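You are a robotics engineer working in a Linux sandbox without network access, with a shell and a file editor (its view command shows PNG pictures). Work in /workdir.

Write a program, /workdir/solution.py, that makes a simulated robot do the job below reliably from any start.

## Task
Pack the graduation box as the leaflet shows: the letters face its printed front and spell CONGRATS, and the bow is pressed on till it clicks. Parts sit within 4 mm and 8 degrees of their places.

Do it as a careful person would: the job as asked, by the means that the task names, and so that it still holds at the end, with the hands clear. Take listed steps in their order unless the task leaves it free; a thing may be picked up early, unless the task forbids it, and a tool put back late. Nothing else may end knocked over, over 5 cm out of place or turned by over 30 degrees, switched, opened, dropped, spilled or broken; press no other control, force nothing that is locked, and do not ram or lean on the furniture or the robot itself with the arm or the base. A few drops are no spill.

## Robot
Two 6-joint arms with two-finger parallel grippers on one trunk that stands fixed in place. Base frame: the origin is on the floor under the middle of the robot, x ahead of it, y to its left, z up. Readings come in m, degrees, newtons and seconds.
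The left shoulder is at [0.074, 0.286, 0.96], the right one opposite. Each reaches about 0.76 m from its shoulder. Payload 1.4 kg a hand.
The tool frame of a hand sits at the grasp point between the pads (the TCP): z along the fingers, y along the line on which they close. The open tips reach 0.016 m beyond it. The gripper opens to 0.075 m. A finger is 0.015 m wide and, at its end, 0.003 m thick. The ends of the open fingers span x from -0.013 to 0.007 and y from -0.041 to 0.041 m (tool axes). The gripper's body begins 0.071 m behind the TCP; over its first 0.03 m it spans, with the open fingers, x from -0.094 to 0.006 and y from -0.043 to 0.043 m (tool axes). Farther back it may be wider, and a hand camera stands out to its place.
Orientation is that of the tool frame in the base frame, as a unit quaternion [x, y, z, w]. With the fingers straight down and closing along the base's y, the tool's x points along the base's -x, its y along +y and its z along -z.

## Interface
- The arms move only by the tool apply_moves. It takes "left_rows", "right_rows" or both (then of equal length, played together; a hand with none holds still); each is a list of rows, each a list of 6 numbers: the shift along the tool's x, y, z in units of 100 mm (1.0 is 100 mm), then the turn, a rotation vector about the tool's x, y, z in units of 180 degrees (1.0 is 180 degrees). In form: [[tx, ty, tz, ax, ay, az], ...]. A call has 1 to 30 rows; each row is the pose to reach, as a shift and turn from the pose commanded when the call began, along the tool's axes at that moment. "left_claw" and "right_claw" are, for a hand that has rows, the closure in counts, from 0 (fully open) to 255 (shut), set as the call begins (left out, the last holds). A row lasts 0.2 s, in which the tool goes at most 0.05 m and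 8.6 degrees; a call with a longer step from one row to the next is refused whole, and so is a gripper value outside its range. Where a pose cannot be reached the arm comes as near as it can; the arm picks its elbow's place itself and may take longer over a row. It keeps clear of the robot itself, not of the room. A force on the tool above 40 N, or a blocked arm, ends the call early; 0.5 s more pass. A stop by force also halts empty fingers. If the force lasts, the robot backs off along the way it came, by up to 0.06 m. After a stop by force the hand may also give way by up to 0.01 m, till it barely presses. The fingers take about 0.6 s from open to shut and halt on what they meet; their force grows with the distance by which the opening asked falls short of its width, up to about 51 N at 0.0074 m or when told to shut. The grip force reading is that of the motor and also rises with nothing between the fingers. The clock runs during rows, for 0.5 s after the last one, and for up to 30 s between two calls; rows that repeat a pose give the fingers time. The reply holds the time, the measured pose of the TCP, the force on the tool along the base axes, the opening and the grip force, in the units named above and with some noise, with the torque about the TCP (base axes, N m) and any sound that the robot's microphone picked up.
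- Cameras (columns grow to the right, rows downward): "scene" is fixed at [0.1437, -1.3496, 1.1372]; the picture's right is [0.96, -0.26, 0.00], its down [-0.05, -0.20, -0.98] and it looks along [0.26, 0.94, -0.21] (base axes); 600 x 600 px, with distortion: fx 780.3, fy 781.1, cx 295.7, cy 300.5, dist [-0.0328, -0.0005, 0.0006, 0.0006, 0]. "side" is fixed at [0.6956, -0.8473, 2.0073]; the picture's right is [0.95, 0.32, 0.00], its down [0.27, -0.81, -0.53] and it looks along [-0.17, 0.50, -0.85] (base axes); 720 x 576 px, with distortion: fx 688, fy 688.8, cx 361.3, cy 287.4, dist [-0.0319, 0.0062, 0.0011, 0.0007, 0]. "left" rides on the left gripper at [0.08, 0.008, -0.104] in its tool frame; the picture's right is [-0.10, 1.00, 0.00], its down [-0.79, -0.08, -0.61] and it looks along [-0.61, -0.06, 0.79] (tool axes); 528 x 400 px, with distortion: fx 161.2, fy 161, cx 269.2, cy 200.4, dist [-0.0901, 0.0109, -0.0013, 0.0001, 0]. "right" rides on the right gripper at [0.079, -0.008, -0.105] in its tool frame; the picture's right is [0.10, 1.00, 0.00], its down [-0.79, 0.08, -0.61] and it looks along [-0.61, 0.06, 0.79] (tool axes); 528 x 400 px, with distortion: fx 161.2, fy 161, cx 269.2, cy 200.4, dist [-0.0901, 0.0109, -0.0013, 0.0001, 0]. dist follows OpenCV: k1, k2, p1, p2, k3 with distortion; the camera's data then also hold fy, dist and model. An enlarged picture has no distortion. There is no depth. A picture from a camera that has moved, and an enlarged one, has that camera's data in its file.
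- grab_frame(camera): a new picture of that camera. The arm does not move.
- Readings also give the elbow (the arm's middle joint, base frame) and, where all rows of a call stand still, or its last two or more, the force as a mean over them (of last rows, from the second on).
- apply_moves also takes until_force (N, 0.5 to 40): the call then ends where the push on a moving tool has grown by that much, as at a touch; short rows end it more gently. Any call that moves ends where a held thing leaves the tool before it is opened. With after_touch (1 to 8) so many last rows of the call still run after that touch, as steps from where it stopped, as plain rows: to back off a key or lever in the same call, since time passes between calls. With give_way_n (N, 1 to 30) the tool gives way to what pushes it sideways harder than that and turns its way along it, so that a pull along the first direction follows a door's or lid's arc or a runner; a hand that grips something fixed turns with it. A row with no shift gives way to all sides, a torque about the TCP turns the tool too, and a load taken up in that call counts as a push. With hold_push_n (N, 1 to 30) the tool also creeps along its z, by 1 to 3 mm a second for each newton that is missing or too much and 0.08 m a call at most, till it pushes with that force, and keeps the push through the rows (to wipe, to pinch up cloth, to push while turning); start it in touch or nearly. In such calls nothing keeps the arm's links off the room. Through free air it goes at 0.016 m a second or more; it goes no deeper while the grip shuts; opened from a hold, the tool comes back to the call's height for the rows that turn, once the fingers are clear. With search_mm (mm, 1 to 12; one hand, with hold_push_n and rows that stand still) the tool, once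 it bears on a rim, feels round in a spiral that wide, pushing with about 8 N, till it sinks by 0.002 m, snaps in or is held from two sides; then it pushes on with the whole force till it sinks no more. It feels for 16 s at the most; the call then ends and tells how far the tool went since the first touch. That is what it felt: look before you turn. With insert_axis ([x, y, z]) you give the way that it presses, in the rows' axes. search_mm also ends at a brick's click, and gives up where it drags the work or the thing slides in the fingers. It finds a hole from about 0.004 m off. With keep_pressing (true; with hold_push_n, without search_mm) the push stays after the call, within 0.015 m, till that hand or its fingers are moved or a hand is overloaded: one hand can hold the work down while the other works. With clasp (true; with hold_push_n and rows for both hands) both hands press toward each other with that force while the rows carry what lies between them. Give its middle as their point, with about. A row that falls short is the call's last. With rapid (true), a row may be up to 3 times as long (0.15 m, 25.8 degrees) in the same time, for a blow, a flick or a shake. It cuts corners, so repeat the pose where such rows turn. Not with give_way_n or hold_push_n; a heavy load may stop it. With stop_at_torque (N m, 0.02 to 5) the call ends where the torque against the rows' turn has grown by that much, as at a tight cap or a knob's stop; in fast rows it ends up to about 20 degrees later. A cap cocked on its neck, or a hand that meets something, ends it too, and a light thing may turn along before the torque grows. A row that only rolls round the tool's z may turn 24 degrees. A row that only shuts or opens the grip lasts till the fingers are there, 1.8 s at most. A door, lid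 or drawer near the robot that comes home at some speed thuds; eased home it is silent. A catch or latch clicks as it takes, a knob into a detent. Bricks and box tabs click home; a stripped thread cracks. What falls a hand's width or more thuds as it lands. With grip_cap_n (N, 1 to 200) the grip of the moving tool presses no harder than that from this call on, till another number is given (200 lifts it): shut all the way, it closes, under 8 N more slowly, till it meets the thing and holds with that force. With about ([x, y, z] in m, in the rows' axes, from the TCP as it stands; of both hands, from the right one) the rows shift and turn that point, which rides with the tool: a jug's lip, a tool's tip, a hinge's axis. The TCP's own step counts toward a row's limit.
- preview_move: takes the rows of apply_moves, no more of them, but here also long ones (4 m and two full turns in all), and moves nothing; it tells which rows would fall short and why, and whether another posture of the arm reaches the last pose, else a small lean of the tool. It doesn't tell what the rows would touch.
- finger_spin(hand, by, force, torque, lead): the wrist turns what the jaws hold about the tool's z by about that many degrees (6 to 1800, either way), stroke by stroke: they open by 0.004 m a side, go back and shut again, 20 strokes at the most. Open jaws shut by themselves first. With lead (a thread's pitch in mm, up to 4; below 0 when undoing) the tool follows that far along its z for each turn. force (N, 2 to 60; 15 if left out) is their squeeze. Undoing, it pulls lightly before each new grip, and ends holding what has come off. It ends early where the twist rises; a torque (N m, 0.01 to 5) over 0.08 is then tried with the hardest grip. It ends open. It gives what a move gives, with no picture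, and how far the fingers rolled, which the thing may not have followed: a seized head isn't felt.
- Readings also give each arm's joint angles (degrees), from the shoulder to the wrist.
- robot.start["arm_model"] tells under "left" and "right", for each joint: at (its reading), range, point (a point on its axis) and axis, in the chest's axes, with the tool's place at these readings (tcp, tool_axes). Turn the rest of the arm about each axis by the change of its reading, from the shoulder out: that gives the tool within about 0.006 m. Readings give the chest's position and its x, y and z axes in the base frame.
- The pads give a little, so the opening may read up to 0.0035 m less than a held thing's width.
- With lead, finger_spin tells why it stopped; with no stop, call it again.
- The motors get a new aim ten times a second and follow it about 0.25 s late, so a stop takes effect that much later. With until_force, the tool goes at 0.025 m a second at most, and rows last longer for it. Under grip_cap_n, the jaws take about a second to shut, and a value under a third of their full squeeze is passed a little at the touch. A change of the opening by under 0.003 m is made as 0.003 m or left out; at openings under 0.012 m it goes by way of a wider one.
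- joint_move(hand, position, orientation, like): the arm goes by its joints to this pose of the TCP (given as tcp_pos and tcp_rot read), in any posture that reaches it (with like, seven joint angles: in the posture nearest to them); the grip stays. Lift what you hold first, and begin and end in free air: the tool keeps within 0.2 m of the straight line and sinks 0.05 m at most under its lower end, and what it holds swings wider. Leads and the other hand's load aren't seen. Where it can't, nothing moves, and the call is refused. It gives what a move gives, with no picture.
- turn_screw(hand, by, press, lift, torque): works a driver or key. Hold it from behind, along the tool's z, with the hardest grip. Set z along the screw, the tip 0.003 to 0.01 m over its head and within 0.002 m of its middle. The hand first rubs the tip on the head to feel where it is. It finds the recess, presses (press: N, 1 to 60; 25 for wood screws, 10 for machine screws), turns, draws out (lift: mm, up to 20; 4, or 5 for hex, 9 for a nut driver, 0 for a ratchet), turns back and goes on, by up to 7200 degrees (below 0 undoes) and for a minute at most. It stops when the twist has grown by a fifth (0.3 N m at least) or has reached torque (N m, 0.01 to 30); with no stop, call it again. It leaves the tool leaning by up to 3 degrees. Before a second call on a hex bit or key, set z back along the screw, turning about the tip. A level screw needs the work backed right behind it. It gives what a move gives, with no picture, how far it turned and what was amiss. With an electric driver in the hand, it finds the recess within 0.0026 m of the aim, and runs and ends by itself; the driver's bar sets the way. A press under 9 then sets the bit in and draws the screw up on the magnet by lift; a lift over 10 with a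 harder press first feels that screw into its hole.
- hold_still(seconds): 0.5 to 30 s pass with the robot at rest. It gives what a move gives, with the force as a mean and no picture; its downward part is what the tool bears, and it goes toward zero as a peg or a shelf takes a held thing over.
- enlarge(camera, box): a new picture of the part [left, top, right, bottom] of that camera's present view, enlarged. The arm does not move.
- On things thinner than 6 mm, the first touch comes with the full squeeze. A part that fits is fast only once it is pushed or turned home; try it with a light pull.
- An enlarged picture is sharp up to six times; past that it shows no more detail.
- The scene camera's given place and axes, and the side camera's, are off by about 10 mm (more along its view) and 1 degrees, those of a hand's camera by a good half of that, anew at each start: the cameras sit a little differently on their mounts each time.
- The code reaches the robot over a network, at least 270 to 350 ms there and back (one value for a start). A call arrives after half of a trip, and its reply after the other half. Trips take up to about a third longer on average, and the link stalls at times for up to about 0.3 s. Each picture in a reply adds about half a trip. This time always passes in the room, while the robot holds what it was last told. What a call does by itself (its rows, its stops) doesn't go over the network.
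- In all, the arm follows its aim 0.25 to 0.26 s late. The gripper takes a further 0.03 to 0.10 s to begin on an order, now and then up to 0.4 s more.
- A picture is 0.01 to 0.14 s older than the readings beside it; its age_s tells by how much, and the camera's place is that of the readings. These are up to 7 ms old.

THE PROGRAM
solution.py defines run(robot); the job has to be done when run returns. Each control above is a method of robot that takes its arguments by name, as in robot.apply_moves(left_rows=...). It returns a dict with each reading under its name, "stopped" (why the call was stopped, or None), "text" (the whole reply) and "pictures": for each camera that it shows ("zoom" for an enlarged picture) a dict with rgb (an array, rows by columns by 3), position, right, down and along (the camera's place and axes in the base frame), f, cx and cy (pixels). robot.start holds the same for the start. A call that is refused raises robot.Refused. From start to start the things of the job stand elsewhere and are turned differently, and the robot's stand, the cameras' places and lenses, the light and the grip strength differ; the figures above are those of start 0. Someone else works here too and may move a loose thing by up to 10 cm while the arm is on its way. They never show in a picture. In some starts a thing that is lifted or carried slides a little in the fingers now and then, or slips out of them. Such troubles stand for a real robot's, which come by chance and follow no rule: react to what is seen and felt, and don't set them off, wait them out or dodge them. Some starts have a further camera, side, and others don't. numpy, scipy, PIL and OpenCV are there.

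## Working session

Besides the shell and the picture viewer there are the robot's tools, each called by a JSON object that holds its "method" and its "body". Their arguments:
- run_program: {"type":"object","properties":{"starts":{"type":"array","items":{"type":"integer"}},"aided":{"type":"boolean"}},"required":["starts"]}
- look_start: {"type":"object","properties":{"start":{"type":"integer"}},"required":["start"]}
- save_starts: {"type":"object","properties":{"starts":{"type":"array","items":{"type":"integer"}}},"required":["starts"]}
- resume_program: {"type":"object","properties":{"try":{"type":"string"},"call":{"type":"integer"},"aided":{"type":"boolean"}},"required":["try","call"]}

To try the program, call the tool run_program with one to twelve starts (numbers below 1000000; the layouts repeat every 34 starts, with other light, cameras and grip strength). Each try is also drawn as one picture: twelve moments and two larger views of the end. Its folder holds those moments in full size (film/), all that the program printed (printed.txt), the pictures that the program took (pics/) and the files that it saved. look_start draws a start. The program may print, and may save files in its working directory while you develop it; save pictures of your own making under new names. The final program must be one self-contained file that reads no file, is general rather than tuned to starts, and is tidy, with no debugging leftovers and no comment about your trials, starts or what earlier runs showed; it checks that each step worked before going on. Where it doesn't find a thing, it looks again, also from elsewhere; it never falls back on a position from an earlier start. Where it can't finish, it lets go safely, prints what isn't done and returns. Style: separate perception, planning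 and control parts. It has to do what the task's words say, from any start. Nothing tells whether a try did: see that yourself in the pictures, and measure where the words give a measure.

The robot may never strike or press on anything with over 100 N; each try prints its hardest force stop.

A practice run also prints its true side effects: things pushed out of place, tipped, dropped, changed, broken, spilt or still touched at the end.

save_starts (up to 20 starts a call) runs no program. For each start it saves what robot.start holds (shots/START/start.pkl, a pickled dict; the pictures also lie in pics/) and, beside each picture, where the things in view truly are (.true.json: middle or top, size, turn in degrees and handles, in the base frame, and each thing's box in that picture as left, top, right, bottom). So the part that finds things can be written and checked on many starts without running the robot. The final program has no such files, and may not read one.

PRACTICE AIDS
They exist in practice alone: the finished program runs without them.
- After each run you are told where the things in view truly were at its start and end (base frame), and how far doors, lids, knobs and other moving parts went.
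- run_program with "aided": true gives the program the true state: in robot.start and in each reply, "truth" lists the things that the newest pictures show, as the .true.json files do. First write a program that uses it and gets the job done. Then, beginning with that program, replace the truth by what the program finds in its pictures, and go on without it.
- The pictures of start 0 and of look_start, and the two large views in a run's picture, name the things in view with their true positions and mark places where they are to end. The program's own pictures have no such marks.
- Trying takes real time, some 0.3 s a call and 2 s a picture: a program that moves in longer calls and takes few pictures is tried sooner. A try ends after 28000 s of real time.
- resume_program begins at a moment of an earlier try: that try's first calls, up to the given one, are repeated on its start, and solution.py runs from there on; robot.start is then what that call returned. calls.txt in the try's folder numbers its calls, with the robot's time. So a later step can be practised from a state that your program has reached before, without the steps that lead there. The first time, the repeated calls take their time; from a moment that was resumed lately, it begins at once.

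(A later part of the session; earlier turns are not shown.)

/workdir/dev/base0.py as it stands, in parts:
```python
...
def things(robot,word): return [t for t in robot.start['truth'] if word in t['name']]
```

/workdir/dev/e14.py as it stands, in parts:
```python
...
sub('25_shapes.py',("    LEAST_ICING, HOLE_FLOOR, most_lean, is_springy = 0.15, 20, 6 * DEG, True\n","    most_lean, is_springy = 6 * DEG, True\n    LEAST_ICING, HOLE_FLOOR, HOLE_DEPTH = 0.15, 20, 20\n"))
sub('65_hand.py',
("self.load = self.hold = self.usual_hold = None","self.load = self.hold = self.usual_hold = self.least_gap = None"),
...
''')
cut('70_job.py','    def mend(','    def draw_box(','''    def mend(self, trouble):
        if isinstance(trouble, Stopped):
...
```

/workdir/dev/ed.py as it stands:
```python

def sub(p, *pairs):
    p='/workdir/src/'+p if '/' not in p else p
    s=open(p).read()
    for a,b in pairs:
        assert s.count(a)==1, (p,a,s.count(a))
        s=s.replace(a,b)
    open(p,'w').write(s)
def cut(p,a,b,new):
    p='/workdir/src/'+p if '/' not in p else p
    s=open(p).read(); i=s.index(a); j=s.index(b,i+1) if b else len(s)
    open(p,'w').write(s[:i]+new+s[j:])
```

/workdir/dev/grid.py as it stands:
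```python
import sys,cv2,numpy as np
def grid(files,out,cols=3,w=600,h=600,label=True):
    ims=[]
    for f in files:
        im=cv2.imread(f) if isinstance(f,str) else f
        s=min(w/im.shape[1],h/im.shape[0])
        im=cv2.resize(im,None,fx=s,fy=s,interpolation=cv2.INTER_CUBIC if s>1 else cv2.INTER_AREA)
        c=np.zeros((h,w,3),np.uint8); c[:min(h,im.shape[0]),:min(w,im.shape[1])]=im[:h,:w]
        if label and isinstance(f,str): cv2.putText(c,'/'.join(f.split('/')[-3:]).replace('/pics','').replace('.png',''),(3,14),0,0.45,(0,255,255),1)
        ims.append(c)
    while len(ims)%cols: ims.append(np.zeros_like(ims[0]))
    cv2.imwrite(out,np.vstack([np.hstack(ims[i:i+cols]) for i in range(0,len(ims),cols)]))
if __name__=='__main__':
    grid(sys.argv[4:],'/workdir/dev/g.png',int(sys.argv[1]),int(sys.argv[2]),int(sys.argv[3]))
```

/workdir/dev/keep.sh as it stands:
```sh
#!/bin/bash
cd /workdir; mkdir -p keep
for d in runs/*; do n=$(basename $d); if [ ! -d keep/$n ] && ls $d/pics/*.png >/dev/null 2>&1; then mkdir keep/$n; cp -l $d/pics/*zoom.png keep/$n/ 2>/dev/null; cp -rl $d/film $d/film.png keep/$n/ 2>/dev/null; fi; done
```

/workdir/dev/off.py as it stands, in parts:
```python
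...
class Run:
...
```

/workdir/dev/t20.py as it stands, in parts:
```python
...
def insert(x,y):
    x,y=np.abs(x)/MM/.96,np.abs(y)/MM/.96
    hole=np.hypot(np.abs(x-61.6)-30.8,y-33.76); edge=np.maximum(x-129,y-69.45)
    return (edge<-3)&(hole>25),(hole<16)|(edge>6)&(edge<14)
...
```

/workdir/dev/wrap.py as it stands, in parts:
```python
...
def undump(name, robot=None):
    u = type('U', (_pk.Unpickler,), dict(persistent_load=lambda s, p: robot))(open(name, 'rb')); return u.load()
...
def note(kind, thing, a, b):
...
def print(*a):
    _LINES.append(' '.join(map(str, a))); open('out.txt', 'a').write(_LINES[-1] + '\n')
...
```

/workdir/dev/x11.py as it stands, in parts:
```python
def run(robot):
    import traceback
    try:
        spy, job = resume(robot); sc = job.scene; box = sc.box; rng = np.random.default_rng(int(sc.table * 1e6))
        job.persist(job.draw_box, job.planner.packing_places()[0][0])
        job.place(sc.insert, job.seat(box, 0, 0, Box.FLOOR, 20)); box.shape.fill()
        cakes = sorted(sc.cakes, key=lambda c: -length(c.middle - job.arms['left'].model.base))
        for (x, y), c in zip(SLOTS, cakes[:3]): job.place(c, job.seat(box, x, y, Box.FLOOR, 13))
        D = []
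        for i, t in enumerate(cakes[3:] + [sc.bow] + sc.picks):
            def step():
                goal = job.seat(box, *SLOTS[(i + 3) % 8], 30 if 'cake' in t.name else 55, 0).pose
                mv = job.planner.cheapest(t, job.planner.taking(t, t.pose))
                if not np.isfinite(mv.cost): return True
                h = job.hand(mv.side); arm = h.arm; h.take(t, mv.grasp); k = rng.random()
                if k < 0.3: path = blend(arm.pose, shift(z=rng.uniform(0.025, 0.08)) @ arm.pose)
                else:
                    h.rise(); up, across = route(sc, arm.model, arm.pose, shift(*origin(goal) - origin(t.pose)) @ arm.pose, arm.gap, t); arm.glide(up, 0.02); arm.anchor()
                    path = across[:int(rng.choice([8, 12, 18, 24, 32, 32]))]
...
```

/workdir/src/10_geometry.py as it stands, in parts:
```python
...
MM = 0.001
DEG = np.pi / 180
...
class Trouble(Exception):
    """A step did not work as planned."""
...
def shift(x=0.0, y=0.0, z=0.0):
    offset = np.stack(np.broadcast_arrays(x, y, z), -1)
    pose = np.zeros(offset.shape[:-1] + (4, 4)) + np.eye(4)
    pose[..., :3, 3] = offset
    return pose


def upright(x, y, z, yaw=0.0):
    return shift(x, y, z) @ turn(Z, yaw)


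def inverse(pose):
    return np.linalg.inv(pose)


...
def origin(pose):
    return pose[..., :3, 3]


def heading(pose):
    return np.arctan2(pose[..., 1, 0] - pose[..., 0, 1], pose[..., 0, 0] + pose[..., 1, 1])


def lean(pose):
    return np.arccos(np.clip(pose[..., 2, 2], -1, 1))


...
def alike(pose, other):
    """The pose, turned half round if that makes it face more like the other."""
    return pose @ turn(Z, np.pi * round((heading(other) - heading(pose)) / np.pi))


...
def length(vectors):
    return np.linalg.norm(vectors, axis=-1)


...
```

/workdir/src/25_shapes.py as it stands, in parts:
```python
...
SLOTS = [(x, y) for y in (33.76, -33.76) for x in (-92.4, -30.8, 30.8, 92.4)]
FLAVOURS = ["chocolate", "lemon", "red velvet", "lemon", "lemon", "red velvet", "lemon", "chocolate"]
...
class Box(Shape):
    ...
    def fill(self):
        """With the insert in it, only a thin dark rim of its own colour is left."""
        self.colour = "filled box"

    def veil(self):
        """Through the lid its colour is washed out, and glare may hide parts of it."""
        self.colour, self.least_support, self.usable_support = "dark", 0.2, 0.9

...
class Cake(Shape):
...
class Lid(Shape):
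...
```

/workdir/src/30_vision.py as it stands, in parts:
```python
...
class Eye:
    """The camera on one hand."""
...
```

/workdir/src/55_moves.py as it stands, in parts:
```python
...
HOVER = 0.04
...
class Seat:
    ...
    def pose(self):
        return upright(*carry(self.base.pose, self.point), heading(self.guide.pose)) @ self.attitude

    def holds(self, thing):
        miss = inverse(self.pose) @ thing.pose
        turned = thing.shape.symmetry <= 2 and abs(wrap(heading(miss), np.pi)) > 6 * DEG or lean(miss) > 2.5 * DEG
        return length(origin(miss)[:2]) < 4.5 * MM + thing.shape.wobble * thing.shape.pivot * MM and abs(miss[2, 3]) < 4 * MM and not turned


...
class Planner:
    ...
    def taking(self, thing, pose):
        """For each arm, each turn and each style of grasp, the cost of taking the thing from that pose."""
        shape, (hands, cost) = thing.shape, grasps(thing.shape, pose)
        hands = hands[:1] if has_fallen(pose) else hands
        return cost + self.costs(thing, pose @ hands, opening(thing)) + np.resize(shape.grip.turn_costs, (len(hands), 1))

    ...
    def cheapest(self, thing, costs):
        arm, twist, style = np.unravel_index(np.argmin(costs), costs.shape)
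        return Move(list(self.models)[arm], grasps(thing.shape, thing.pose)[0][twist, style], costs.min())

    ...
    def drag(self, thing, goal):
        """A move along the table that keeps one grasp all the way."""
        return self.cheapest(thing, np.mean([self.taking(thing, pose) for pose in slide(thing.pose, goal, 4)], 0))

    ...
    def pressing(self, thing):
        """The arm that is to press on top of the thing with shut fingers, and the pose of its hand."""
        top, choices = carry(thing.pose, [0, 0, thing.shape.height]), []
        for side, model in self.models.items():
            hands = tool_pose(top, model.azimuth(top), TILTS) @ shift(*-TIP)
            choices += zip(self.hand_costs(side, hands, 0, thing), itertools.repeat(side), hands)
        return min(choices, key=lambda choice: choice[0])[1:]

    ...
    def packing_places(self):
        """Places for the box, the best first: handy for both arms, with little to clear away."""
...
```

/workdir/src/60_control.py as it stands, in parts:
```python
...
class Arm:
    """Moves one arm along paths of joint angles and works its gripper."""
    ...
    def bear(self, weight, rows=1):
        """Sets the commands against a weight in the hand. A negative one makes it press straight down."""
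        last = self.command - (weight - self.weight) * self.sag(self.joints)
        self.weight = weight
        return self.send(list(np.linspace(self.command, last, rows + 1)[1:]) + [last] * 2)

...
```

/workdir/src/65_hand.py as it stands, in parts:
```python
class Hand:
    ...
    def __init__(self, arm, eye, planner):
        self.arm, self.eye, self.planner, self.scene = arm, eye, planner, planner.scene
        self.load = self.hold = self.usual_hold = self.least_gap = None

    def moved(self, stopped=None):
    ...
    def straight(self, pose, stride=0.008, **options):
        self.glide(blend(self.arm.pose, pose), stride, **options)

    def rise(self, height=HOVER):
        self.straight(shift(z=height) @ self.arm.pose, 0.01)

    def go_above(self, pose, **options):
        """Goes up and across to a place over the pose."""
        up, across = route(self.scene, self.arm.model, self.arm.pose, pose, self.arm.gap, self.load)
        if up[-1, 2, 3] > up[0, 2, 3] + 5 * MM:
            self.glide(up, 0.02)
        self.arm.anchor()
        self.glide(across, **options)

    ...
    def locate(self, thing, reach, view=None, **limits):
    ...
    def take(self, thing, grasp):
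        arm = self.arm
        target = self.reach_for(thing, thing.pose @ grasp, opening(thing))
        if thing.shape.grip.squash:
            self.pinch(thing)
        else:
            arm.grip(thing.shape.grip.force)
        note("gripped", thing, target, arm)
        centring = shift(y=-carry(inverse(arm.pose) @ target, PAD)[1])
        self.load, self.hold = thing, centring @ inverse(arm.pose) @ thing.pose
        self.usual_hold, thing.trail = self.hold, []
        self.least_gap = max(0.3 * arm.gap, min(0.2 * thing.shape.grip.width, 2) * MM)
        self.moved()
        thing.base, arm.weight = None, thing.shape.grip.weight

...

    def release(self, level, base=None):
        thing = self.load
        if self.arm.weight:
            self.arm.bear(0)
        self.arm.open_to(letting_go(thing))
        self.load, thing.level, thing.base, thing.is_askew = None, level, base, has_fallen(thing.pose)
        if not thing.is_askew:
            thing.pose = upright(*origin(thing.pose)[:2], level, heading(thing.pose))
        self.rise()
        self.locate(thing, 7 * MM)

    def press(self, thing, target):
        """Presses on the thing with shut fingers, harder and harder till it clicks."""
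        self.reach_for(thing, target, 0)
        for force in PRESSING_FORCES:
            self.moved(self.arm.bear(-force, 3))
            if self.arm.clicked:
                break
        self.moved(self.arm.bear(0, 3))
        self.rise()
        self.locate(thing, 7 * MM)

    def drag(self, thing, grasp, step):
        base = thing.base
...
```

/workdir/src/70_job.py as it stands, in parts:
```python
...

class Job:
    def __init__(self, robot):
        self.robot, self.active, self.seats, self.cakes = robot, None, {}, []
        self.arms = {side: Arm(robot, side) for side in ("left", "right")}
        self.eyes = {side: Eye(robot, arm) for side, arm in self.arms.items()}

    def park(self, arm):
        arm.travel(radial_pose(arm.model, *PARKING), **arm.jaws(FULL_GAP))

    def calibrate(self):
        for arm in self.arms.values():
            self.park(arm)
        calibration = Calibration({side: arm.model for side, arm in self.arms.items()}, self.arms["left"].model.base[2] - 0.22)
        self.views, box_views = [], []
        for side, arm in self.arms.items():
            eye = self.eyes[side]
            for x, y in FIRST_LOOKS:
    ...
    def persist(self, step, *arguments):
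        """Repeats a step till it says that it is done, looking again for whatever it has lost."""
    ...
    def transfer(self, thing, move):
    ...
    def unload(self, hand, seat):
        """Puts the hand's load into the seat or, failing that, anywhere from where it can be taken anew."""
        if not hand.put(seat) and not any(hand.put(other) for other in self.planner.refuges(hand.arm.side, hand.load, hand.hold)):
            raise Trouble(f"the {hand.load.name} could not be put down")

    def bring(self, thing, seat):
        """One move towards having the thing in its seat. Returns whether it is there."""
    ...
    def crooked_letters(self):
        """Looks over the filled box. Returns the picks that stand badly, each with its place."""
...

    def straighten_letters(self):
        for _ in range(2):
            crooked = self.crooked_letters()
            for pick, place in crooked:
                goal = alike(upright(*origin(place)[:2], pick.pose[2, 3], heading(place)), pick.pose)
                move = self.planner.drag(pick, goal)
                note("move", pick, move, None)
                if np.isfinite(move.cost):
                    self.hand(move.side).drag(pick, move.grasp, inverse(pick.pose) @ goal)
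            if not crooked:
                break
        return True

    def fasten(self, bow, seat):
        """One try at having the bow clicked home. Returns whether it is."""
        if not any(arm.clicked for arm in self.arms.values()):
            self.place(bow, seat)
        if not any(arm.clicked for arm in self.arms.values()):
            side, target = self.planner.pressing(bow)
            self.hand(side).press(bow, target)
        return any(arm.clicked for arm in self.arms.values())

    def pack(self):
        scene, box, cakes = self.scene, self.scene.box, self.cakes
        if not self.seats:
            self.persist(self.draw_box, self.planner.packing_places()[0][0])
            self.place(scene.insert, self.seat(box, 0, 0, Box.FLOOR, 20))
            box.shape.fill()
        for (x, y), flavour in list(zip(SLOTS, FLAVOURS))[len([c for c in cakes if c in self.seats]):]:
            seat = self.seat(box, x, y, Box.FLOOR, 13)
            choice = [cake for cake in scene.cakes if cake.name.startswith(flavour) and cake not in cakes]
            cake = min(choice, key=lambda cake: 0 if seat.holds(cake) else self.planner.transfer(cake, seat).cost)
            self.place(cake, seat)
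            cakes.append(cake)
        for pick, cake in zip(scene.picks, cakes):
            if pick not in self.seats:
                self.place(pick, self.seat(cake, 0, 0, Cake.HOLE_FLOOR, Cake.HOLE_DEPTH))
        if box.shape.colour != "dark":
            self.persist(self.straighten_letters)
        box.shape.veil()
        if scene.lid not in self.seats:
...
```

```bash
cd /workdir/dev && python3 - <<'E'
from ed import *
cut('70_job.py','class Job:','    def park(',
'''class Job:
    def __init__(self, robot):
        self.robot, self.active, self.seats, self.cakes, self.hands = robot, None, {}, [], {}
        self.arms = {side: Arm(robot, side) for side in ("left", "right")}
        self.eyes = {side: Eye(robot, arm) for side, arm in self.arms.items()}
        self.to_do = [("finding the parts", self.calibrate), ("the insert", self.line_box), ("the cakes", self.fill_box),
                      ("the letters", self.spell), ("the lid", self.cover), ("the bow", self.adorn)]

''')
cut('70_job.py','    def straighten_letters(',None,
'''    def straighten_letters(self):
        for thing, seat in self.seats.items():
            if thing.base is not seat.base:
                self.place(thing, seat)
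        for _ in range(2):
            crooked = self.crooked_letters()
            for pick, place in crooked:
                goal = alike(upright(*origin(place)[:2], pick.pose[2, 3], heading(place)), pick.pose)
                move = self.planner.drag(pick, goal)
                note("move", pick, move, None)
                if np.isfinite(move.cost):
                    self.hand(move.side).drag(pick, move.grasp, inverse(pick.pose) @ goal)
            if not crooked:
                break
        return True

    @property
    def clicked(self):
        return any(arm.clicked for arm in self.arms.values())

    def fasten(self, bow, seat):
        """One move towards having the bow clicked home. Returns whether it is."""
        if self.clicked or self.bring(bow, seat):
            if not self.clicked:
                side, target = self.planner.pressing(bow)
                self.hand(side).press(bow, target)
        return self.clicked

    def line_box(self):
        box = self.scene.box
        self.persist(self.draw_box, self.planner.packing_places()[0][0])
        self.place(self.scene.insert, self.seat(box, 0, 0, Box.FLOOR, 20))
        box.shape.fill()

    def fill_box(self):
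        while len(self.cakes) < len(SLOTS):
            slot = len(self.cakes)
            seat = self.seat(self.scene.box, *SLOTS[slot], Box.FLOOR, 13)
            choice = [cake for cake in self.scene.cakes if cake.name.startswith(FLAVOURS[slot]) and cake not in self.cakes]
            cake = min(choice, key=lambda cake: 0 if seat.holds(cake) else self.planner.transfer(cake, seat).cost)
            self.place(cake, seat)
            self.cakes.append(cake)

    def spell(self):
        for pick, cake in zip(self.scene.picks, self.cakes):
            self.place(pick, self.seat(cake, 0, 0, Cake.HOLE_FLOOR, Cake.HOLE_DEPTH))
        self.persist(self.straighten_letters)

    def cover(self):
        self.scene.box.shape.veil()
        self.place(self.scene.lid, self.seat(self.scene.box, 0, 0, Box.LEDGE, 20))

    def adorn(self):
        self.persist(self.fasten, self.scene.bow, self.seat(self.scene.lid, 0, 0, Lid.TOP + 2, 14))

    def pack(self):
        while self.to_do:
            self.to_do[0][1]()
            self.to_do.pop(0)

    def stand_clear(self):
        """Puts down whatever is still held and takes the hands away."""
        for side, hand in self.hands.items():
            if hand.load:
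                self.hand(side).give_up()
        if self.active:
            self.hands[self.active].park()
''')
open('/workdir/src/90_run.py','w').write('''

def run(robot):
    job = Job(robot)
    for part in (job.pack, job.stand_clear):
        try:
            part()
        except (Trouble, robot.Refused) as trouble:
            print(f"Stopped, because {trouble}.")
    print("Not done: " + ", ".join(name for name, _ in job.to_do) + "." if job.to_do else "The box is packed.")
''')
E
cd /workdir; python3 - <<'E'
import sys; sys.path.insert(0,'dev')
from off import *
import collections
C=collections.Counter()
for d in sorted(glob.glob('/workdir/runs/0[3-6]*')):
    try: L=undump(d+'/log.pkl')['log']
    except Exception as e: continue
    for e in L:
        if e[3].get('heard'): C[(str(e[3]['heard'])[:40],d[-12:])]+=1
print(C)
E
```

```text
Counter({('snap', '/035_start46'): 1, ('snap', 's/038_start0'): 1, ('snap', 's/043_start4'): 1, ('snap', 's/044_start6'): 1, ('thud', 's/044_start7'): 1, ('snap', '/048_start10'): 1, ('thud', '/048_start14'): 1, ('snap', '/062_start12'): 1, ('snap', '/062_start16'): 1})
```

```bash
cd /workdir/dev && python3 - <<'E'
from ed import *
sub('70_job.py',('''        if self.clicked or self.bring(bow, seat):
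            if not self.clicked:
                side, target = self.planner.pressing(bow)
                self.hand(side).press(bow, target)
''','''        if self.bring(bow, seat) and not self.clicked:
            side, target = self.planner.pressing(bow)
            self.hand(side).press(bow, target)
'''),('self.hand(side).give_up()','self.hand(side).put_back()'),
('''            raise Trouble(f"the {hand.load.name} could not be put down")''','''            hand.put_back()'''))
sub('65_hand.py',('''        self.moved(self.arm.bear(0, 3))
        self.rise()
        self.locate(thing, 7 * MM)
''','''        self.moved(self.arm.bear(0, 3))
        self.rise()
        if not self.arm.clicked:
            self.locate(thing, 7 * MM)
'''),
('''self.load = self.hold = self.usual_hold = self.least_gap = None''','''self.load = self.hold = self.usual_hold = self.least_gap = self.source = None'''),
('''        self.usual_hold, thing.trail = self.hold, []
''','''        self.usual_hold, self.source, thing.trail = self.hold, (arm.pose, thing.level, thing.base), []
'''),
('''    def release(self, level''','''    def put_back(self):
        """Returns the load to where it was taken."""
        pose, level, base = self.source
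        self.go_above(shift(z=HOVER) @ pose)
        self.straight(shift(z=0.4 * HOVER) @ pose)
        self.straight(pose, free=False)
        self.release(level, base)

    def release(self, level'''))
E
cat > t100.py <<'E'
from off import *
import re
# first snapshot of every layout
best={}
for d in sorted(glob.glob('/workdir/runs/0[3-6]*')):
    st=int(d.split('start')[1]); fs=glob.glob(d+'/job[0-9]*.pkl')
    if not fs: continue
    f=min(fs,key=lambda f:int(re.findall(r'job(\d+)',f)[0]))
    if int(re.findall(r'job(\d+)',f)[0])<100: best[st%34]=f
def load(f):
    job=undump(f)
    for t in job.scene.things: t.__dict__.setdefault('trail', []); t.__dict__.setdefault('is_askew',False)
    for t in job.scene.things: t.shape.__init__(t.shape.unit / MM, *([t.shape.colour, t.name[-1]] if isinstance(t.shape, Pick) else [getattr(t.shape, 'tint', None)]))
    return job
if __name__=='__main__':
  for st,f in sorted(best.items()):
    job=load(f); sc=job.scene; P=job.planner; box=sc.box
    box.pose=P.packing_places()[0][0]
    for t in sc.cakes+sc.picks+[sc.insert]: sc.things.remove(t)
    seat=job.seat(box,0,0,Box.LEDGE,20); mv=P.transfer(sc.lid,seat); tk=P.taking(sc.lid,sc.lid.pose)
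    r=[length((origin(sc.lid.pose)-m.base)[:2]) for m in P.models.values()]
    rb=[length((origin(sc.bow.pose)-m.base)[:2]) for m in P.models.values()]
    print(st,f[14:17],'lid',origin(sc.lid.pose)[:2],'yaw %d'%(heading(sc.lid.pose)/DEG),'r',np.array(r),'take %.1f'%tk.min(),mv.side,'cost %.1f tilt %d'%(mv.cost,(np.pi-lean(mv.grasp))/DEG),'bow r %.2f'%min(rb))
E
python3 t100.py
```

```text
0 063 lid [0.559 0.424] yaw 108 r [0.514 0.879] take 0.5 left cost 1.9 tilt 31 bow r 0.39
1 048 lid [0.73  0.349] yaw 3 r [0.672 0.933] take 2.6 left cost 12.6 tilt 48 bow r 0.40
2 061 lid [0.733 0.37 ] yaw 81 r [0.677 0.95 ] take 3.1 left cost 14.7 tilt 48 bow r 0.35
3 048 lid [0.694 0.352] yaw 12 r [0.636 0.909] take 2.2 left cost 9.9 tilt 40 bow r 0.39
4 043 lid [0.622 0.28 ] yaw 81 r [0.562 0.807] take 0.9 left cost 3.1 tilt 36 bow r 0.35
5 048 lid [0.703 0.496] yaw 87 r [0.672 1.023] take 2.8 left cost 15.2 tilt 48 bow r 0.43
6 044 lid [0.667 0.367] yaw 93 r [0.61  0.902] take 1.6 left cost 4.0 tilt 36 bow r 0.48
7 044 lid [0.613 0.256] yaw 84 r [0.555 0.784] take 0.9 left cost 3.1 tilt 36 bow r 0.42
8 063 lid [0.601 0.265] yaw 84 r [0.542 0.782] take 0.8 left cost 2.2 tilt 31 bow r 0.92
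9 044 lid [0.676 0.535] yaw 75 r [0.659 1.038] take 2.7 left cost 13.7 tilt 44 bow r 0.40
10 058 lid [0.691 0.4  ] yaw 90 r [0.639 0.943] take 1.9 left cost 7.6 tilt 40 bow r 0.38
11 048 lid [0.592 0.358] yaw 102 r [0.535 0.846] take 0.6 left cost 2.0 tilt 24 bow r 0.41
12 063 lid [0.547 0.232] yaw 177 r [0.492 0.721] take 0.4 left cost 1.9 tilt 27 bow r 0.28
13 062 lid [0.586 0.316] yaw 168 r [0.526 0.81 ] take 0.8 left cost 1.7 tilt 27 bow r 0.35
14 063 lid [0.766 0.331] yaw 24 r [0.707 0.947] take 4.7 left cost 22.6 tilt 66 bow r 0.42
15 044 lid [0.607 0.364] yaw 99 r [0.551 0.86 ] take 0.9 left cost 2.3 tilt 31 bow r 0.44
16 062 lid [0.571 0.343] yaw 93 r [0.513 0.821] take 0.5 left cost 1.4 tilt 24 bow r 0.48
```

```bash
cd /workdir && for d in runs/04[4-9]* runs/05* runs/06[0-2]*; do n=$(grep -c " lid" $d/out.txt 2>/dev/null); [ "$n" != "0" ] && [ -n "$n" ] && echo "$d $n $(grep -o 'TROUBLE.*' $d/printed.txt)"; done; for d in runs/048_start14 runs/061_start2; do grep " lid" $d/out.txt | sed -E 's/ +/ /g' | cut -c1-120 | head -20; done; cat dev/vv.py
```

```text
runs/044_start6 32 
runs/048_start10 19 
runs/048_start2 5 TROUBLE the lid is out of reach
runs/048_start3 73 TROUBLE the lid was not found again
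runs/062_start12 38 
runs/062_start16 18 
# vv.py run cols start:call ... : overlays of noted fits, found edge points green, missing red
from off import *
n=int(sys.argv[1]); cols=int(sys.argv[2]); up=1.2 if cols<4 else 0.9; ims=[]; Rs={}
for a in sys.argv[3:]:
    st,c=map(int,a.split(':')); R=Rs[st]=Rs.get(st) or Run(n,st)
    ns=[x for x in R.notes if 'calls' in x and x['calls'][-1]==c]; v=R.view(c); items=[]; lab=a
    for x in ns[-1:]:
        pose=x['fit'].pose; bl=[Thing('',s,p) for s,p in x['blockers']]; lab+=' %s %.2f %.2f'%(x['kind'],x['fit'].support,getattr(x['fit'],'weakest',0))
        if isinstance(x['shape'],Box) and not any(isinstance(b.shape,Lid) and apart(b.pose,pose)<0.1 for b in bl): x['shape']=Box(x['shape'].unit/MM)
        for p,nn,col in visible_contour(v,x['shape'],pose,bl):
            px,d=v.project(carry(pose,p)); e,f=find_edges(v,col,px,nn,max(2.5,MM*v.focal/d.mean())); f&=length(e-px)<2*(0.35+v.focal/d*MM/6)
            items+=[(p[f],pose,(0,255,0)),(p[~f],pose,(0,0,255))]
    ims.append(overlay(v,items,up,lab))
show(ims,cols,int(528*up),int(400*up))
```

```bash
cd /workdir && for d in runs/048_start2 runs/048_start10 runs/062_start12; do echo $d; grep -n "== lid" $d/out.txt | head -1 | cut -d: -f1 | xargs -I{} tail -n +{} $d/out.txt | sed -E 's/ +/ /g' | cut -c1-110 | head -42; done; grep -l "lid is out" runs/*/printed.txt
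```

```text
runs/048_start2
== lid left tilt 56 cost 5.5
[873] locate lid sup 0.37 n 57 d 1.4 5.1 -2.6 | 0.1 -0.0 4.7
[873] LOST lid
[878] again lid sup 0.11 n 91 d -6.5 0.6 -1.4 | 0.1 0.0 1.8
[879] again lid sup 0.99 n 96 d -1.2 1.7 3.0 | -0.3 0.3 3.0
runs/048_start10
== lid left tilt 40 cost 7.6
[762] locate lid sup 0.95 n 92 d 7.5 4.7 -1.0 | -0.0 0.0 -1.0
[764] locate lid sup 1.00 n 87 d 0.9 0.6 4.0 | -0.1 0.1 -0.1
[766] down lid err 1.5 0.8 2.7 | -0.2 -0.4 -0.1 gap 44.0 grip 0.0 F -4.8 -0.6 0.6 J3 36
[768] locate lid sup 1.00 n 114 d -3.6 -0.1 0.2 | 0.3 0.3 -0.4
[769] gripped lid err 4.5 -0.4 2.8 | -0.4 -0.3 0.5 gap 21.3 grip 16.4 F 2.7 1.8 2.4 J3 35
[774] hold lid sup 0.93 n 121 d -0.8 -0.1 0.7 | 0.4 0.4 0.1
[775] locate box sup 0.94 n 94 d 1.6 0.9 -0.9 | -0.1 -0.1 0.0 | truth -0.6 0.2 4.4 yaw -89.7
[775] miss lid max 5.1 z 91.6 98.5
[776] hover lid err -1.4 0.3 -2.0 | 0.1 0.6 -0.2 gap 21.3 grip 15.6 F -0.1 -0.2 -0.6 J3 87
[778] hold lid sup 0.99 n 115 d -1.2 -0.2 1.3 | 0.3 0.5 0.1
[779] locate box sup 0.93 n 99 d -2.2 0.6 -0.4 | -0.0 -0.1 0.1 | truth -2.8 0.7 4.0 yaw -89.6
[779] miss lid max 2.2 z -2.7 0.3
[780] seated lid err 0.0 0.2 0.8 | 0.0 0.1 -0.0 gap 21.3 grip 15.9 F 0.0 -1.0 0.8 J3 90
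[782] hold lid sup 0.99 n 114 d -2.3 -0.4 1.3 | 0.1 1.2 -0.1
[782] miss lid max 1.7 z -0.0 2.2
[786] locate lid sup 0.96 n 128 d 2.2 0.7 2.2 | 0.1 0.2 0.3
[786] result lid -1.1 1.3 2.2 yaw 0.0 True
== bow right tilt 16 cost 0.4
[792] locate bow sup 0.98 n 174 d 3.0 1.6 -1.1 | -0.1 0.1 0.0
[794] locate bow sup 1.00 n 228 d -2.7 -1.0 0.1 | -0.1 0.3 0.0
[796] down bow err -0.7 -0.6 -1.0 | 0.1 -0.1 -0.1 gap 65.8 grip 0.0 F 0.7 0.1 1.5 J3 142
[798] locate bow sup 0.92 n 213 d -0.7 -0.3 0.2 | -0.1 0.3 -0.0
[799] gripped bow err 0.1 -0.3 -1.0 | 0.1 -0.0 -0.1 gap 42.3 grip 3.6 F 0.6 0.5 -0.2 J3 142
[804] hold bow sup 0.67 n 123 d -0.0 -0.6 -0.2 | -0.5 0.6 0.2
[805] locate lid sup 0.82 n 77 d -2.0 -1.4 -0.2 | 0.2 0.3 0.0
[805] miss bow max 2.4 z 20.6 20.6
[806] hover bow err -0.8 -0.6 -2.1 | -0.0 0.2 -0.1 gap 47.9 grip 6.6 F 3.2 1.1 0.5 J3 76
[808] hold bow sup 0.86 n 141 d -0.5 -0.4 0.2 | -0.3 0.3 -0.3
[809] locate lid sup 0.81 n 72 d -1.0 -1.0 0.8 | 0.1 0.2 -0.1
[809] miss bow max 0.4 z -2.5 -2.5
[810] seated bow err -0.7 -0.0 0.7 | -0.2 0.0 -0.2 gap 48.2 grip 6.4 F 0.7 1.3 1.3 J3 78
[812] hold bow sup 0.83 n 148 d 0.6 0.0 0.4 | 0.8 -2.4 -0.6
[812] locate lid sup 0.94 n 90 d -1.7 -0.7 0.1 | 0.1 0.1 -0.0
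[812] miss bow max 2.5 z 0.6 0.6
[815] locate bow sup 0.83 n 224 d 2.0 -0.1 0.1 | -0.2 0.2 0.2
[815] result bow 0.0 4.4 0.1 yaw 90.0 True
[819] locate bow sup 0.84 n 200 d 0.1 -0.2 -0.2 | -0.3 0.2 0.1
[821] locate bow sup 0.82 n 224 d -0.3 0.4 -0.4 | -0.2 0.3 0.0
[823] down bow err 1.4 -0.4 1.7 | 0.1 -0.1 -0.0 gap 0.0 grip 40.4 F 0.0 1.0 2.6 J3 78
[825] locate bow sup 0.89 n 185 d -0.5 -0.2 -0.3 | -0.3 0.2 -0.1
 [828] STOPPED ['heard: snap']
runs/062_start12
== lid left tilt 28 cost 1.9
[706] locate lid sup 0.98 n 110 d 2.4 2.5 -0.6 | -0.2 -0.0 1.9
[708] locate lid sup 0.96 n 117 d -1.9 -0.6 1.2 | -0.1 -0.1 -0.2
[710] down lid err 0.4 1.3 1.4 | -0.0 -0.2 0.1 gap 45.3 grip 0.2 F 1.1 0.3 1.3 J3 80
[712] locate lid sup 0.96 n 113 d -0.2 -0.2 0.4 | -0.1 -0.1 -0.4
[713] gripped lid err 0.9 1.1 0.8 | -0.0 -0.2 0.4 gap 21.1 grip 16.2 F 0.0 0.1 -0.6 J3 80
[718] hold lid sup 0.94 n 120 d 0.1 0.1 0.1 | -0.3 0.4 -0.3
[719] locate box sup 1.00 n 221 d 1.1 -0.8 1.3 | -0.0 -0.1 -0.0 | truth 0.9 -2.3 1.1 yaw 89.5
[719] miss lid max 23.8 z 123.5 125.5
[720] hover lid err -1.2 0.5 -1.9 | 0.1 0.4 -0.0 gap 21.1 grip 16.2 F -0.4 0.7 -1.0 J3 64
[722] hold lid sup 0.94 n 118 d 0.0 -0.0 0.1 | -0.5 0.4 -0.3
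[723] locate box sup 0.49 n 116 d -1.2 0.6 -1.2 | -0.1 0.0 -0.2 | truth -0.3 -1.6 -0.2 yaw 89.3
[723] miss lid max 2.4 z -4.0 -1.7
[725] hover lid err -1.2 -1.9 -0.0 | -0.0 -0.1 -0.3 gap 21.1 grip 16.6 F 0.3 -0.6 -0.3 J3 64
[727] hold lid sup 0.92 n 119 d 0.1 -0.1 0.1 | -0.5 0.4 -0.3
[728] locate box sup 0.58 n 108 d -0.8 0.8 -1.3 | -0.1 0.0 -0.1 | truth 0.1 -1.4 -0.2 yaw 89.3
[728] miss lid max 2.9 z -1.9 -1.6
[730] hover lid err 0.3 1.9 -0.8 | -0.1 0.1 0.1 gap 21.1 grip 16.1 F -0.2 -0.4 -0.3 J3 63
[732] hold lid sup 0.94 n 119 d 0.0 0.1 0.2 | -0.5 0.5 -0.4
[733] locate box sup 0.47 n 108 d -0.9 0.8 -1.5 | 0.0 -0.0 -0.1 | truth -0.1 -1.4 -0.4 yaw 89.4
[733] miss lid max 1.9 z -1.3 -0.4
[734] seated lid err 6.3 4.8 14.2 | 0.2 -1.4 1.0 gap 21.7 grip 19.7 F 1.9 2.1 5.8 J3 66
[736] hold lid sup 0.88 n 112 d -4.4 -1.3 -1.5 | -0.1 7.3 -2.9
[736] miss lid max 10.0 z 2.7 21.6
[741] hold lid sup 0.92 n 119 d -3.9 0.4 -1.7 | 0.2 2.9 -0.9
[742] locate box sup 0.70 n 181 d 0.1 0.3 -0.9 | -0.0 -0.0 0.1 | truth 0.9 -1.9 0.2 yaw 89.6
[742] miss lid max 7.2 z 72.6 86.6
[743] hover lid err 0.7 -0.5 3.3 | 0.2 -0.2 -0.1 gap 21.3 grip 16.9 F -0.3 -0.5 -1.1 J3 69
[745] hold lid sup 0.93 n 120 d -3.8 0.2 -1.5 | 0.2 2.7 -0.7
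[746] locate box sup 0.46 n 105 d -1.1 0.4 -1.3 | 0.0 0.0 -0.0 | truth -0.2 -1.9 -0.2 yaw 89.5
[746] miss lid max 2.5 z 1.8 3.6
[748] hover lid err -0.9 -0.5 -1.9 | -0.3 0.3 -0.3 gap 21.3 grip 16.5 F -0.3 0.3 -0.9 J3 69
[750] hold lid sup 0.96 n 118 d -3.7 0.3 -1.6 | 0.4 2.6 -0.7
[751] locate box sup 0.60 n 106 d -1.0 0.3 -1.1 | 0.1 -0.0 0.0 | truth -0.1 -2.0 -0.0 yaw 89.5
[751] miss lid max 2.5 z -3.9 -2.2
[753] hover lid err 0.1 -0.7 0.9 | -0.0 -0.0 0.1 gap 21.3 grip 16.7 F 0.8 -0.8 -0.5 J3 69
[755] hold lid sup 0.92 n 119 d -3.6 0.3 -1.5 | 0.2 2.7 -0.9
[756] locate box sup 0.59 n 105 d -1.0 0.4 -1.2 | 0.1 0.0 0.0 | truth -0.2 -1.9 -0.1 yaw 89.5
[756] miss lid max 1.8 z 0.1 1.9
[757] seated lid err 0.1 -0.3 0.5 | -0.1 -0.1 0.1 gap 21.3 grip 17.0 F 0.7 -0.1 0.1 J3 72
[759] hold lid sup 0.99 n 105 d -3.3 -0.7 -1.2 | -0.6 2.6 -1.5
[759] miss lid max 1.9 z -1.8 2.4
runs/048_start2/printed.txt
```

```bash
cd /workdir/dev && cat > t101.py <<'E'
from t100 import *
R=Run(48,2)
for n in R.notes:
    if n['name']=='lid' and 'fit' in n: print(n['calls'],origin(n['before']),heading(n['before'])/DEG,origin(n['fit'].pose),heading(n['fit'].pose)/DEG,n['fit'].support)
job=load(best[2]); sc=job.scene; P=job.planner; m=P.models['left']; print(m.base, sc.table, sc.outline.max(0), origin(sc.leaflet.pose))
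for yaw in (0,30,60,90):
  out=[]
  for r in np.arange(0.66,0.77,0.01):
    pose=upright(m.base[0]+r,0.36,sc.table,yaw*DEG); sc.lid.pose=pose
    keep=sc.things; sc.things=[sc.lid]; tk=P.taking(sc.lid,pose); mv=P.cheapest(sc.lid,tk); sc.things=keep
    out.append('%.2f:%.0f/%d'%(r,mv.cost,(np.pi-lean(mv.grasp))/DEG+.5))
  print(yaw,*out)
E
python3 t101.py; python3 vv.py 48 3 2:873 2:878 2:879
```

```text
[873] [0.733 0.37  0.737] 81.0 [0.734 0.375 0.735] 85.70426802570327 0.3684210526315789
[878] [0.739 0.373 0.737] 87.0 [0.732 0.374 0.736] 88.76506131264507 0.10989010989010989
[879] [0.805 0.364 0.737] 78.0 [0.804 0.366 0.74 ] 80.95169199609491 0.9895833333333334
[0.06 0.3  0.96] 0.7371709573397642 [0.997 0.586] [ 0.83  -0.028  0.737]
0 0.66:3/56 0.67:3/58 0.68:3/62 0.69:4/62 0.70:4/66 0.71:4/66 0.72:5/66 0.73:6/66 0.74:8/66 0.75:inf/4 0.76:inf/4
30 0.66:3/56 0.67:3/56 0.68:3/56 0.69:4/66 0.70:4/66 0.71:5/66 0.72:6/66 0.73:7/66 0.74:inf/4 0.75:inf/4 0.76:inf/4
60 0.66:3/56 0.67:3/58 0.68:3/62 0.69:4/62 0.70:4/66 0.71:4/66 0.72:5/66 0.73:6/66 0.74:8/66 0.75:inf/4 0.76:inf/4
90 0.66:3/56 0.67:3/58 0.68:3/62 0.69:4/62 0.70:4/66 0.71:4/66 0.72:5/66 0.73:6/66 0.74:8/66 0.75:inf/4 0.76:inf/4
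```

View /workdir/dev/g.png

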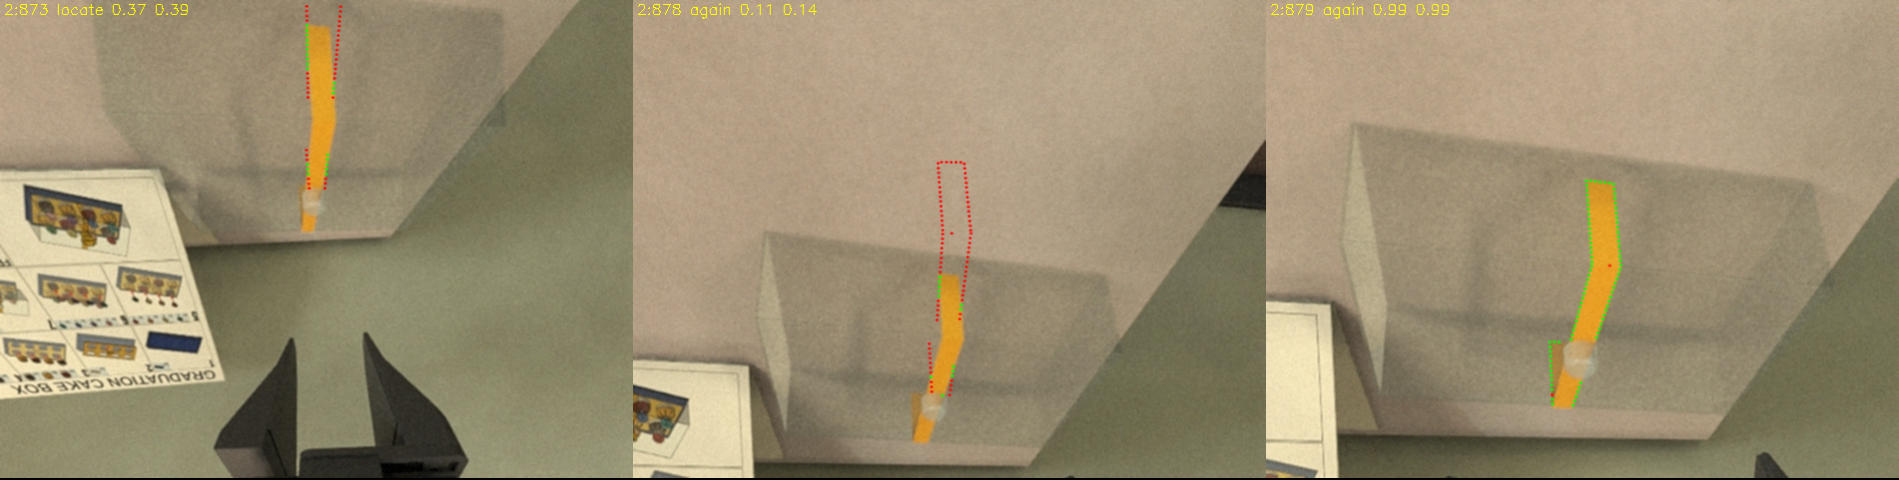

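```bash
cd /workdir && sed -n 200,340p src/30_vision.py
```

```text
            pose = pose @ screw(np.linalg.solve(information + stiffness, pull))
    ends = np.abs(outward[:, 0]) > np.abs(outward[:, 1])
    weakest = min((close[part].sum() + 2) / (part.sum() + 2) for part in (ends, ~ends))
    return Fit(pose, information, close.sum() / max(len(close), 1), weakest, len(close))


def contrast(views, colour, marked, blank, poses):
    """For each pose, the colour's mean at the marked points less that at the blank ones."""
    means = []
    for points in (marked, blank):
        amount, count = 0.0, 0.2 * len(points)
        for view in views:
            pixels = view.project(carry(poses, points))[0]
            seen = view.shows(pixels)
            amount, count = amount + np.sum(seen * sample(view.colour(colour), pixels), -1), count + seen.sum(-1)
        means.append((amount, count - 0.2 * len(points), count))
    (on, on_count, on_full), (off, off_count, off_full) = means
    trust = np.minimum(on_count / on_full, off_count / off_full)
    return trust * (on / np.maximum(on_count, 1) - off / np.maximum(off_count, 1))


def climb(score, pose, reach, step, yaw_reach, yaw_step):
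    """The pose nearby with the best score, from a coarse grid and a finer one."""
    for spans in ((reach, step, yaw_reach, yaw_step), (step, step / 3, yaw_step, yaw_step / 3)):
        shifts, yaws = (np.arange(-span, span + by / 2, by) for span, by in (spans[:2], spans[2:]))
        x, y, yaw = lattice(shifts, shifts, yaws).T
        poses = pose @ upright(x, y, 0, yaw)
        pose = poses[np.argmax(score(poses))]
    return pose


PLAN_CELL = 3 * MM
PLAN_X, PLAN_Y = np.arange(0.1, 1.0, PLAN_CELL), np.arange(-0.8, 0.8, PLAN_CELL)


def plan_map(views, colour, height):
    """Where the views agree that the colour is at this height; one half where none shows anything."""
    points = lattice(PLAN_X, PLAN_Y, [height])
    layers = []
    for view in views:
        pixels = view.project(points)[0]
        ray = points - origin(view.pose)
        seen = view.shows(pixels) & (length(ray[:, :2]) < -1.9 * ray[:, 2])
        layers.append(np.where(seen, sample(view.colour(colour), pixels), np.nan))
    layers = np.sort(layers, 0)
    lowest = np.take_along_axis(layers, np.isfinite(layers).sum(0, keepdims=True) // 4, 0)
    return np.nan_to_num(lowest, nan=0.5).astype(np.float32).reshape(len(PLAN_X), len(PLAN_Y))


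def candidates(views, shape, table, count=1, allowed=None):
    """The places on the table where the shape's pattern shows best, as (score, pose)."""
    plan = plan_map(views, shape.plan_colour, table + shape.plan_height * shape.unit)
    reach = int(1.25 * shape.radius / PLAN_CELL) + 3
    x, y = np.mgrid[-reach:reach + 1, -reach:reach + 1] * PLAN_CELL / shape.unit
    scores = []
    for yaw in shape.plan_yaws:
        inside, outside = shape.pattern(x * np.cos(yaw) + y * np.sin(yaw), y * np.cos(yaw) - x * np.sin(yaw))
        scores.append(cv2.filter2D(plan, -1, (inside / inside.sum() - outside / outside.sum()).astype(np.float32)))
    score, which, spots = np.max(scores, 0).ravel(), np.argmax(scores, 0).ravel(), lattice(PLAN_X, PLAN_Y)
    if allowed:
        score[~allowed(spots)] = -1
    found = []
    for _ in range(count):
        best = np.argmax(score)
        found.append((float(score[best]), upright(*spots[best], table, shape.plan_yaws[which[best]])))
        score[length(spots - spots[best]) < 0.04] = -1
    return found


def patches(views, tint, radius, table, allowed, count=4):
    """The points at which all views show a patch of that colour and radius best."""
    heights, scores = table + np.arange(4, 115, 10) * MM, []
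    distance = np.hypot(*np.mgrid[-15:16, -15:16]) * PLAN_CELL / radius
    inside, ring = distance < 0.9, (distance > 1.2) & (distance < 1.7)
    kernel = (inside / inside.sum() - 0.7 * ring / ring.sum()).astype(np.float32)
    for height in heights:
        pixels = [view.project(lattice(PLAN_X, PLAN_Y, [height]))[0].reshape(len(PLAN_X), -1, 2) for view in views]
        plans = [view.shows(spots) * np.exp(sample(view.colour(tint), spots)) for view, spots in zip(views, pixels)]
        scores.append(np.min([cv2.filter2D(plan, -1, kernel) for plan in plans], 0))
    score, points, found = np.stack(scores, -1).ravel(), lattice(PLAN_X, PLAN_Y, heights), []
    points = points[np.argsort(-score)[:20000]]
    points = points[allowed(points)]
    while len(points) and len(found) < count:
        found.append(points[0])
        points = points[length((points - points[0]) * [1, 1, 0.2]) > 2 * radius]
    return found


class Eye:
    """The camera on one hand."""

    WIDE = (100, 20, 440, 277)
    FINGERS = (180, 150, 360, 286)

    def __init__(self, robot, arm):
        self.robot, self.arm = robot, arm
        first = robot.start["pictures"][arm.side]
        self.lens = first["f"], np.array([first["cx"], first["cy"]]), first["dist"]
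        self.size = np.array(first["rgb"].shape[1::-1])
        self.mount = inverse(arm.reading) @ self.stated_pose(first)
        arm.model.mount = arm.model.camera_in_hand = self.mount
        self.tints, self.level = [], 180.0

    @staticmethod
    def stated_pose(picture):
        pose = shift(*picture["position"])
        pose[:3, :3] = Rotation.from_matrix(np.c_[picture["right"], picture["down"], picture["along"]]).as_matrix()
        return pose

    def look(self, box=WIDE):
        picture = self.robot.enlarge(camera=self.arm.side, box=[int(edge) for edge in box])["pictures"]["zoom"]
        joints = self.arm.model.backward(self.stated_pose(picture) @ inverse(self.mount))
        return View(picture, self.white(picture["rgb"]), joints, self.arm.lag, self.arm.gap, self.arm.model)

    def white(self, rgb):
        """The table's colour in this picture: the camera's tint at the picture's exposure."""
        pixels = cv2.resize(np.asarray(rgb, np.float32), None, fx=0.25, fy=0.25, interpolation=cv2.INTER_AREA).reshape(-1, 3)
        if len(self.tints) < 15:
            usable = pixels[pixels.max(1) < 245]
            bright = np.median(usable[usable.min(1) >= np.percentile(usable.min(1), 70)], 0)
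            self.tints.append(bright / bright.mean())
        tint = np.median(self.tints, 0)
        plain = pixels / tint
        plain = plain[(saturation(plain) < 0.05) & (plain.min(1) > 90)]
        if len(plain) > 0.03 * len(pixels):
            self.level = np.percentile(plain.mean(1), 65)
        return (tint * self.level).astype(np.float32)

    def look_at(self, points):
        """A picture that is filled by the points."""
        focal, centre, distortion = self.lens
        local = carry(inverse(self.arm.model.camera(self.arm.joints)), points)
        rays = np.clip(local[:, :2] / np.maximum(local[:, 2:], 0.01), -1.5, 1.5)
        radius = np.sum(rays ** 2, 1, keepdims=True)
        pixels = centre + focal * rays * (1 + distortion[0] * radius + distortion[1] * radius ** 2)
        low, high = pixels.min(0), pixels.max(0)
        half = self.size / 2 * np.clip(np.max((high - low) / self.size), 1 / 6, 0.68)
        middle = np.clip((low + high) / 2, half, self.size - half)
        return self.look(np.r_[middle - half, middle + half])
```

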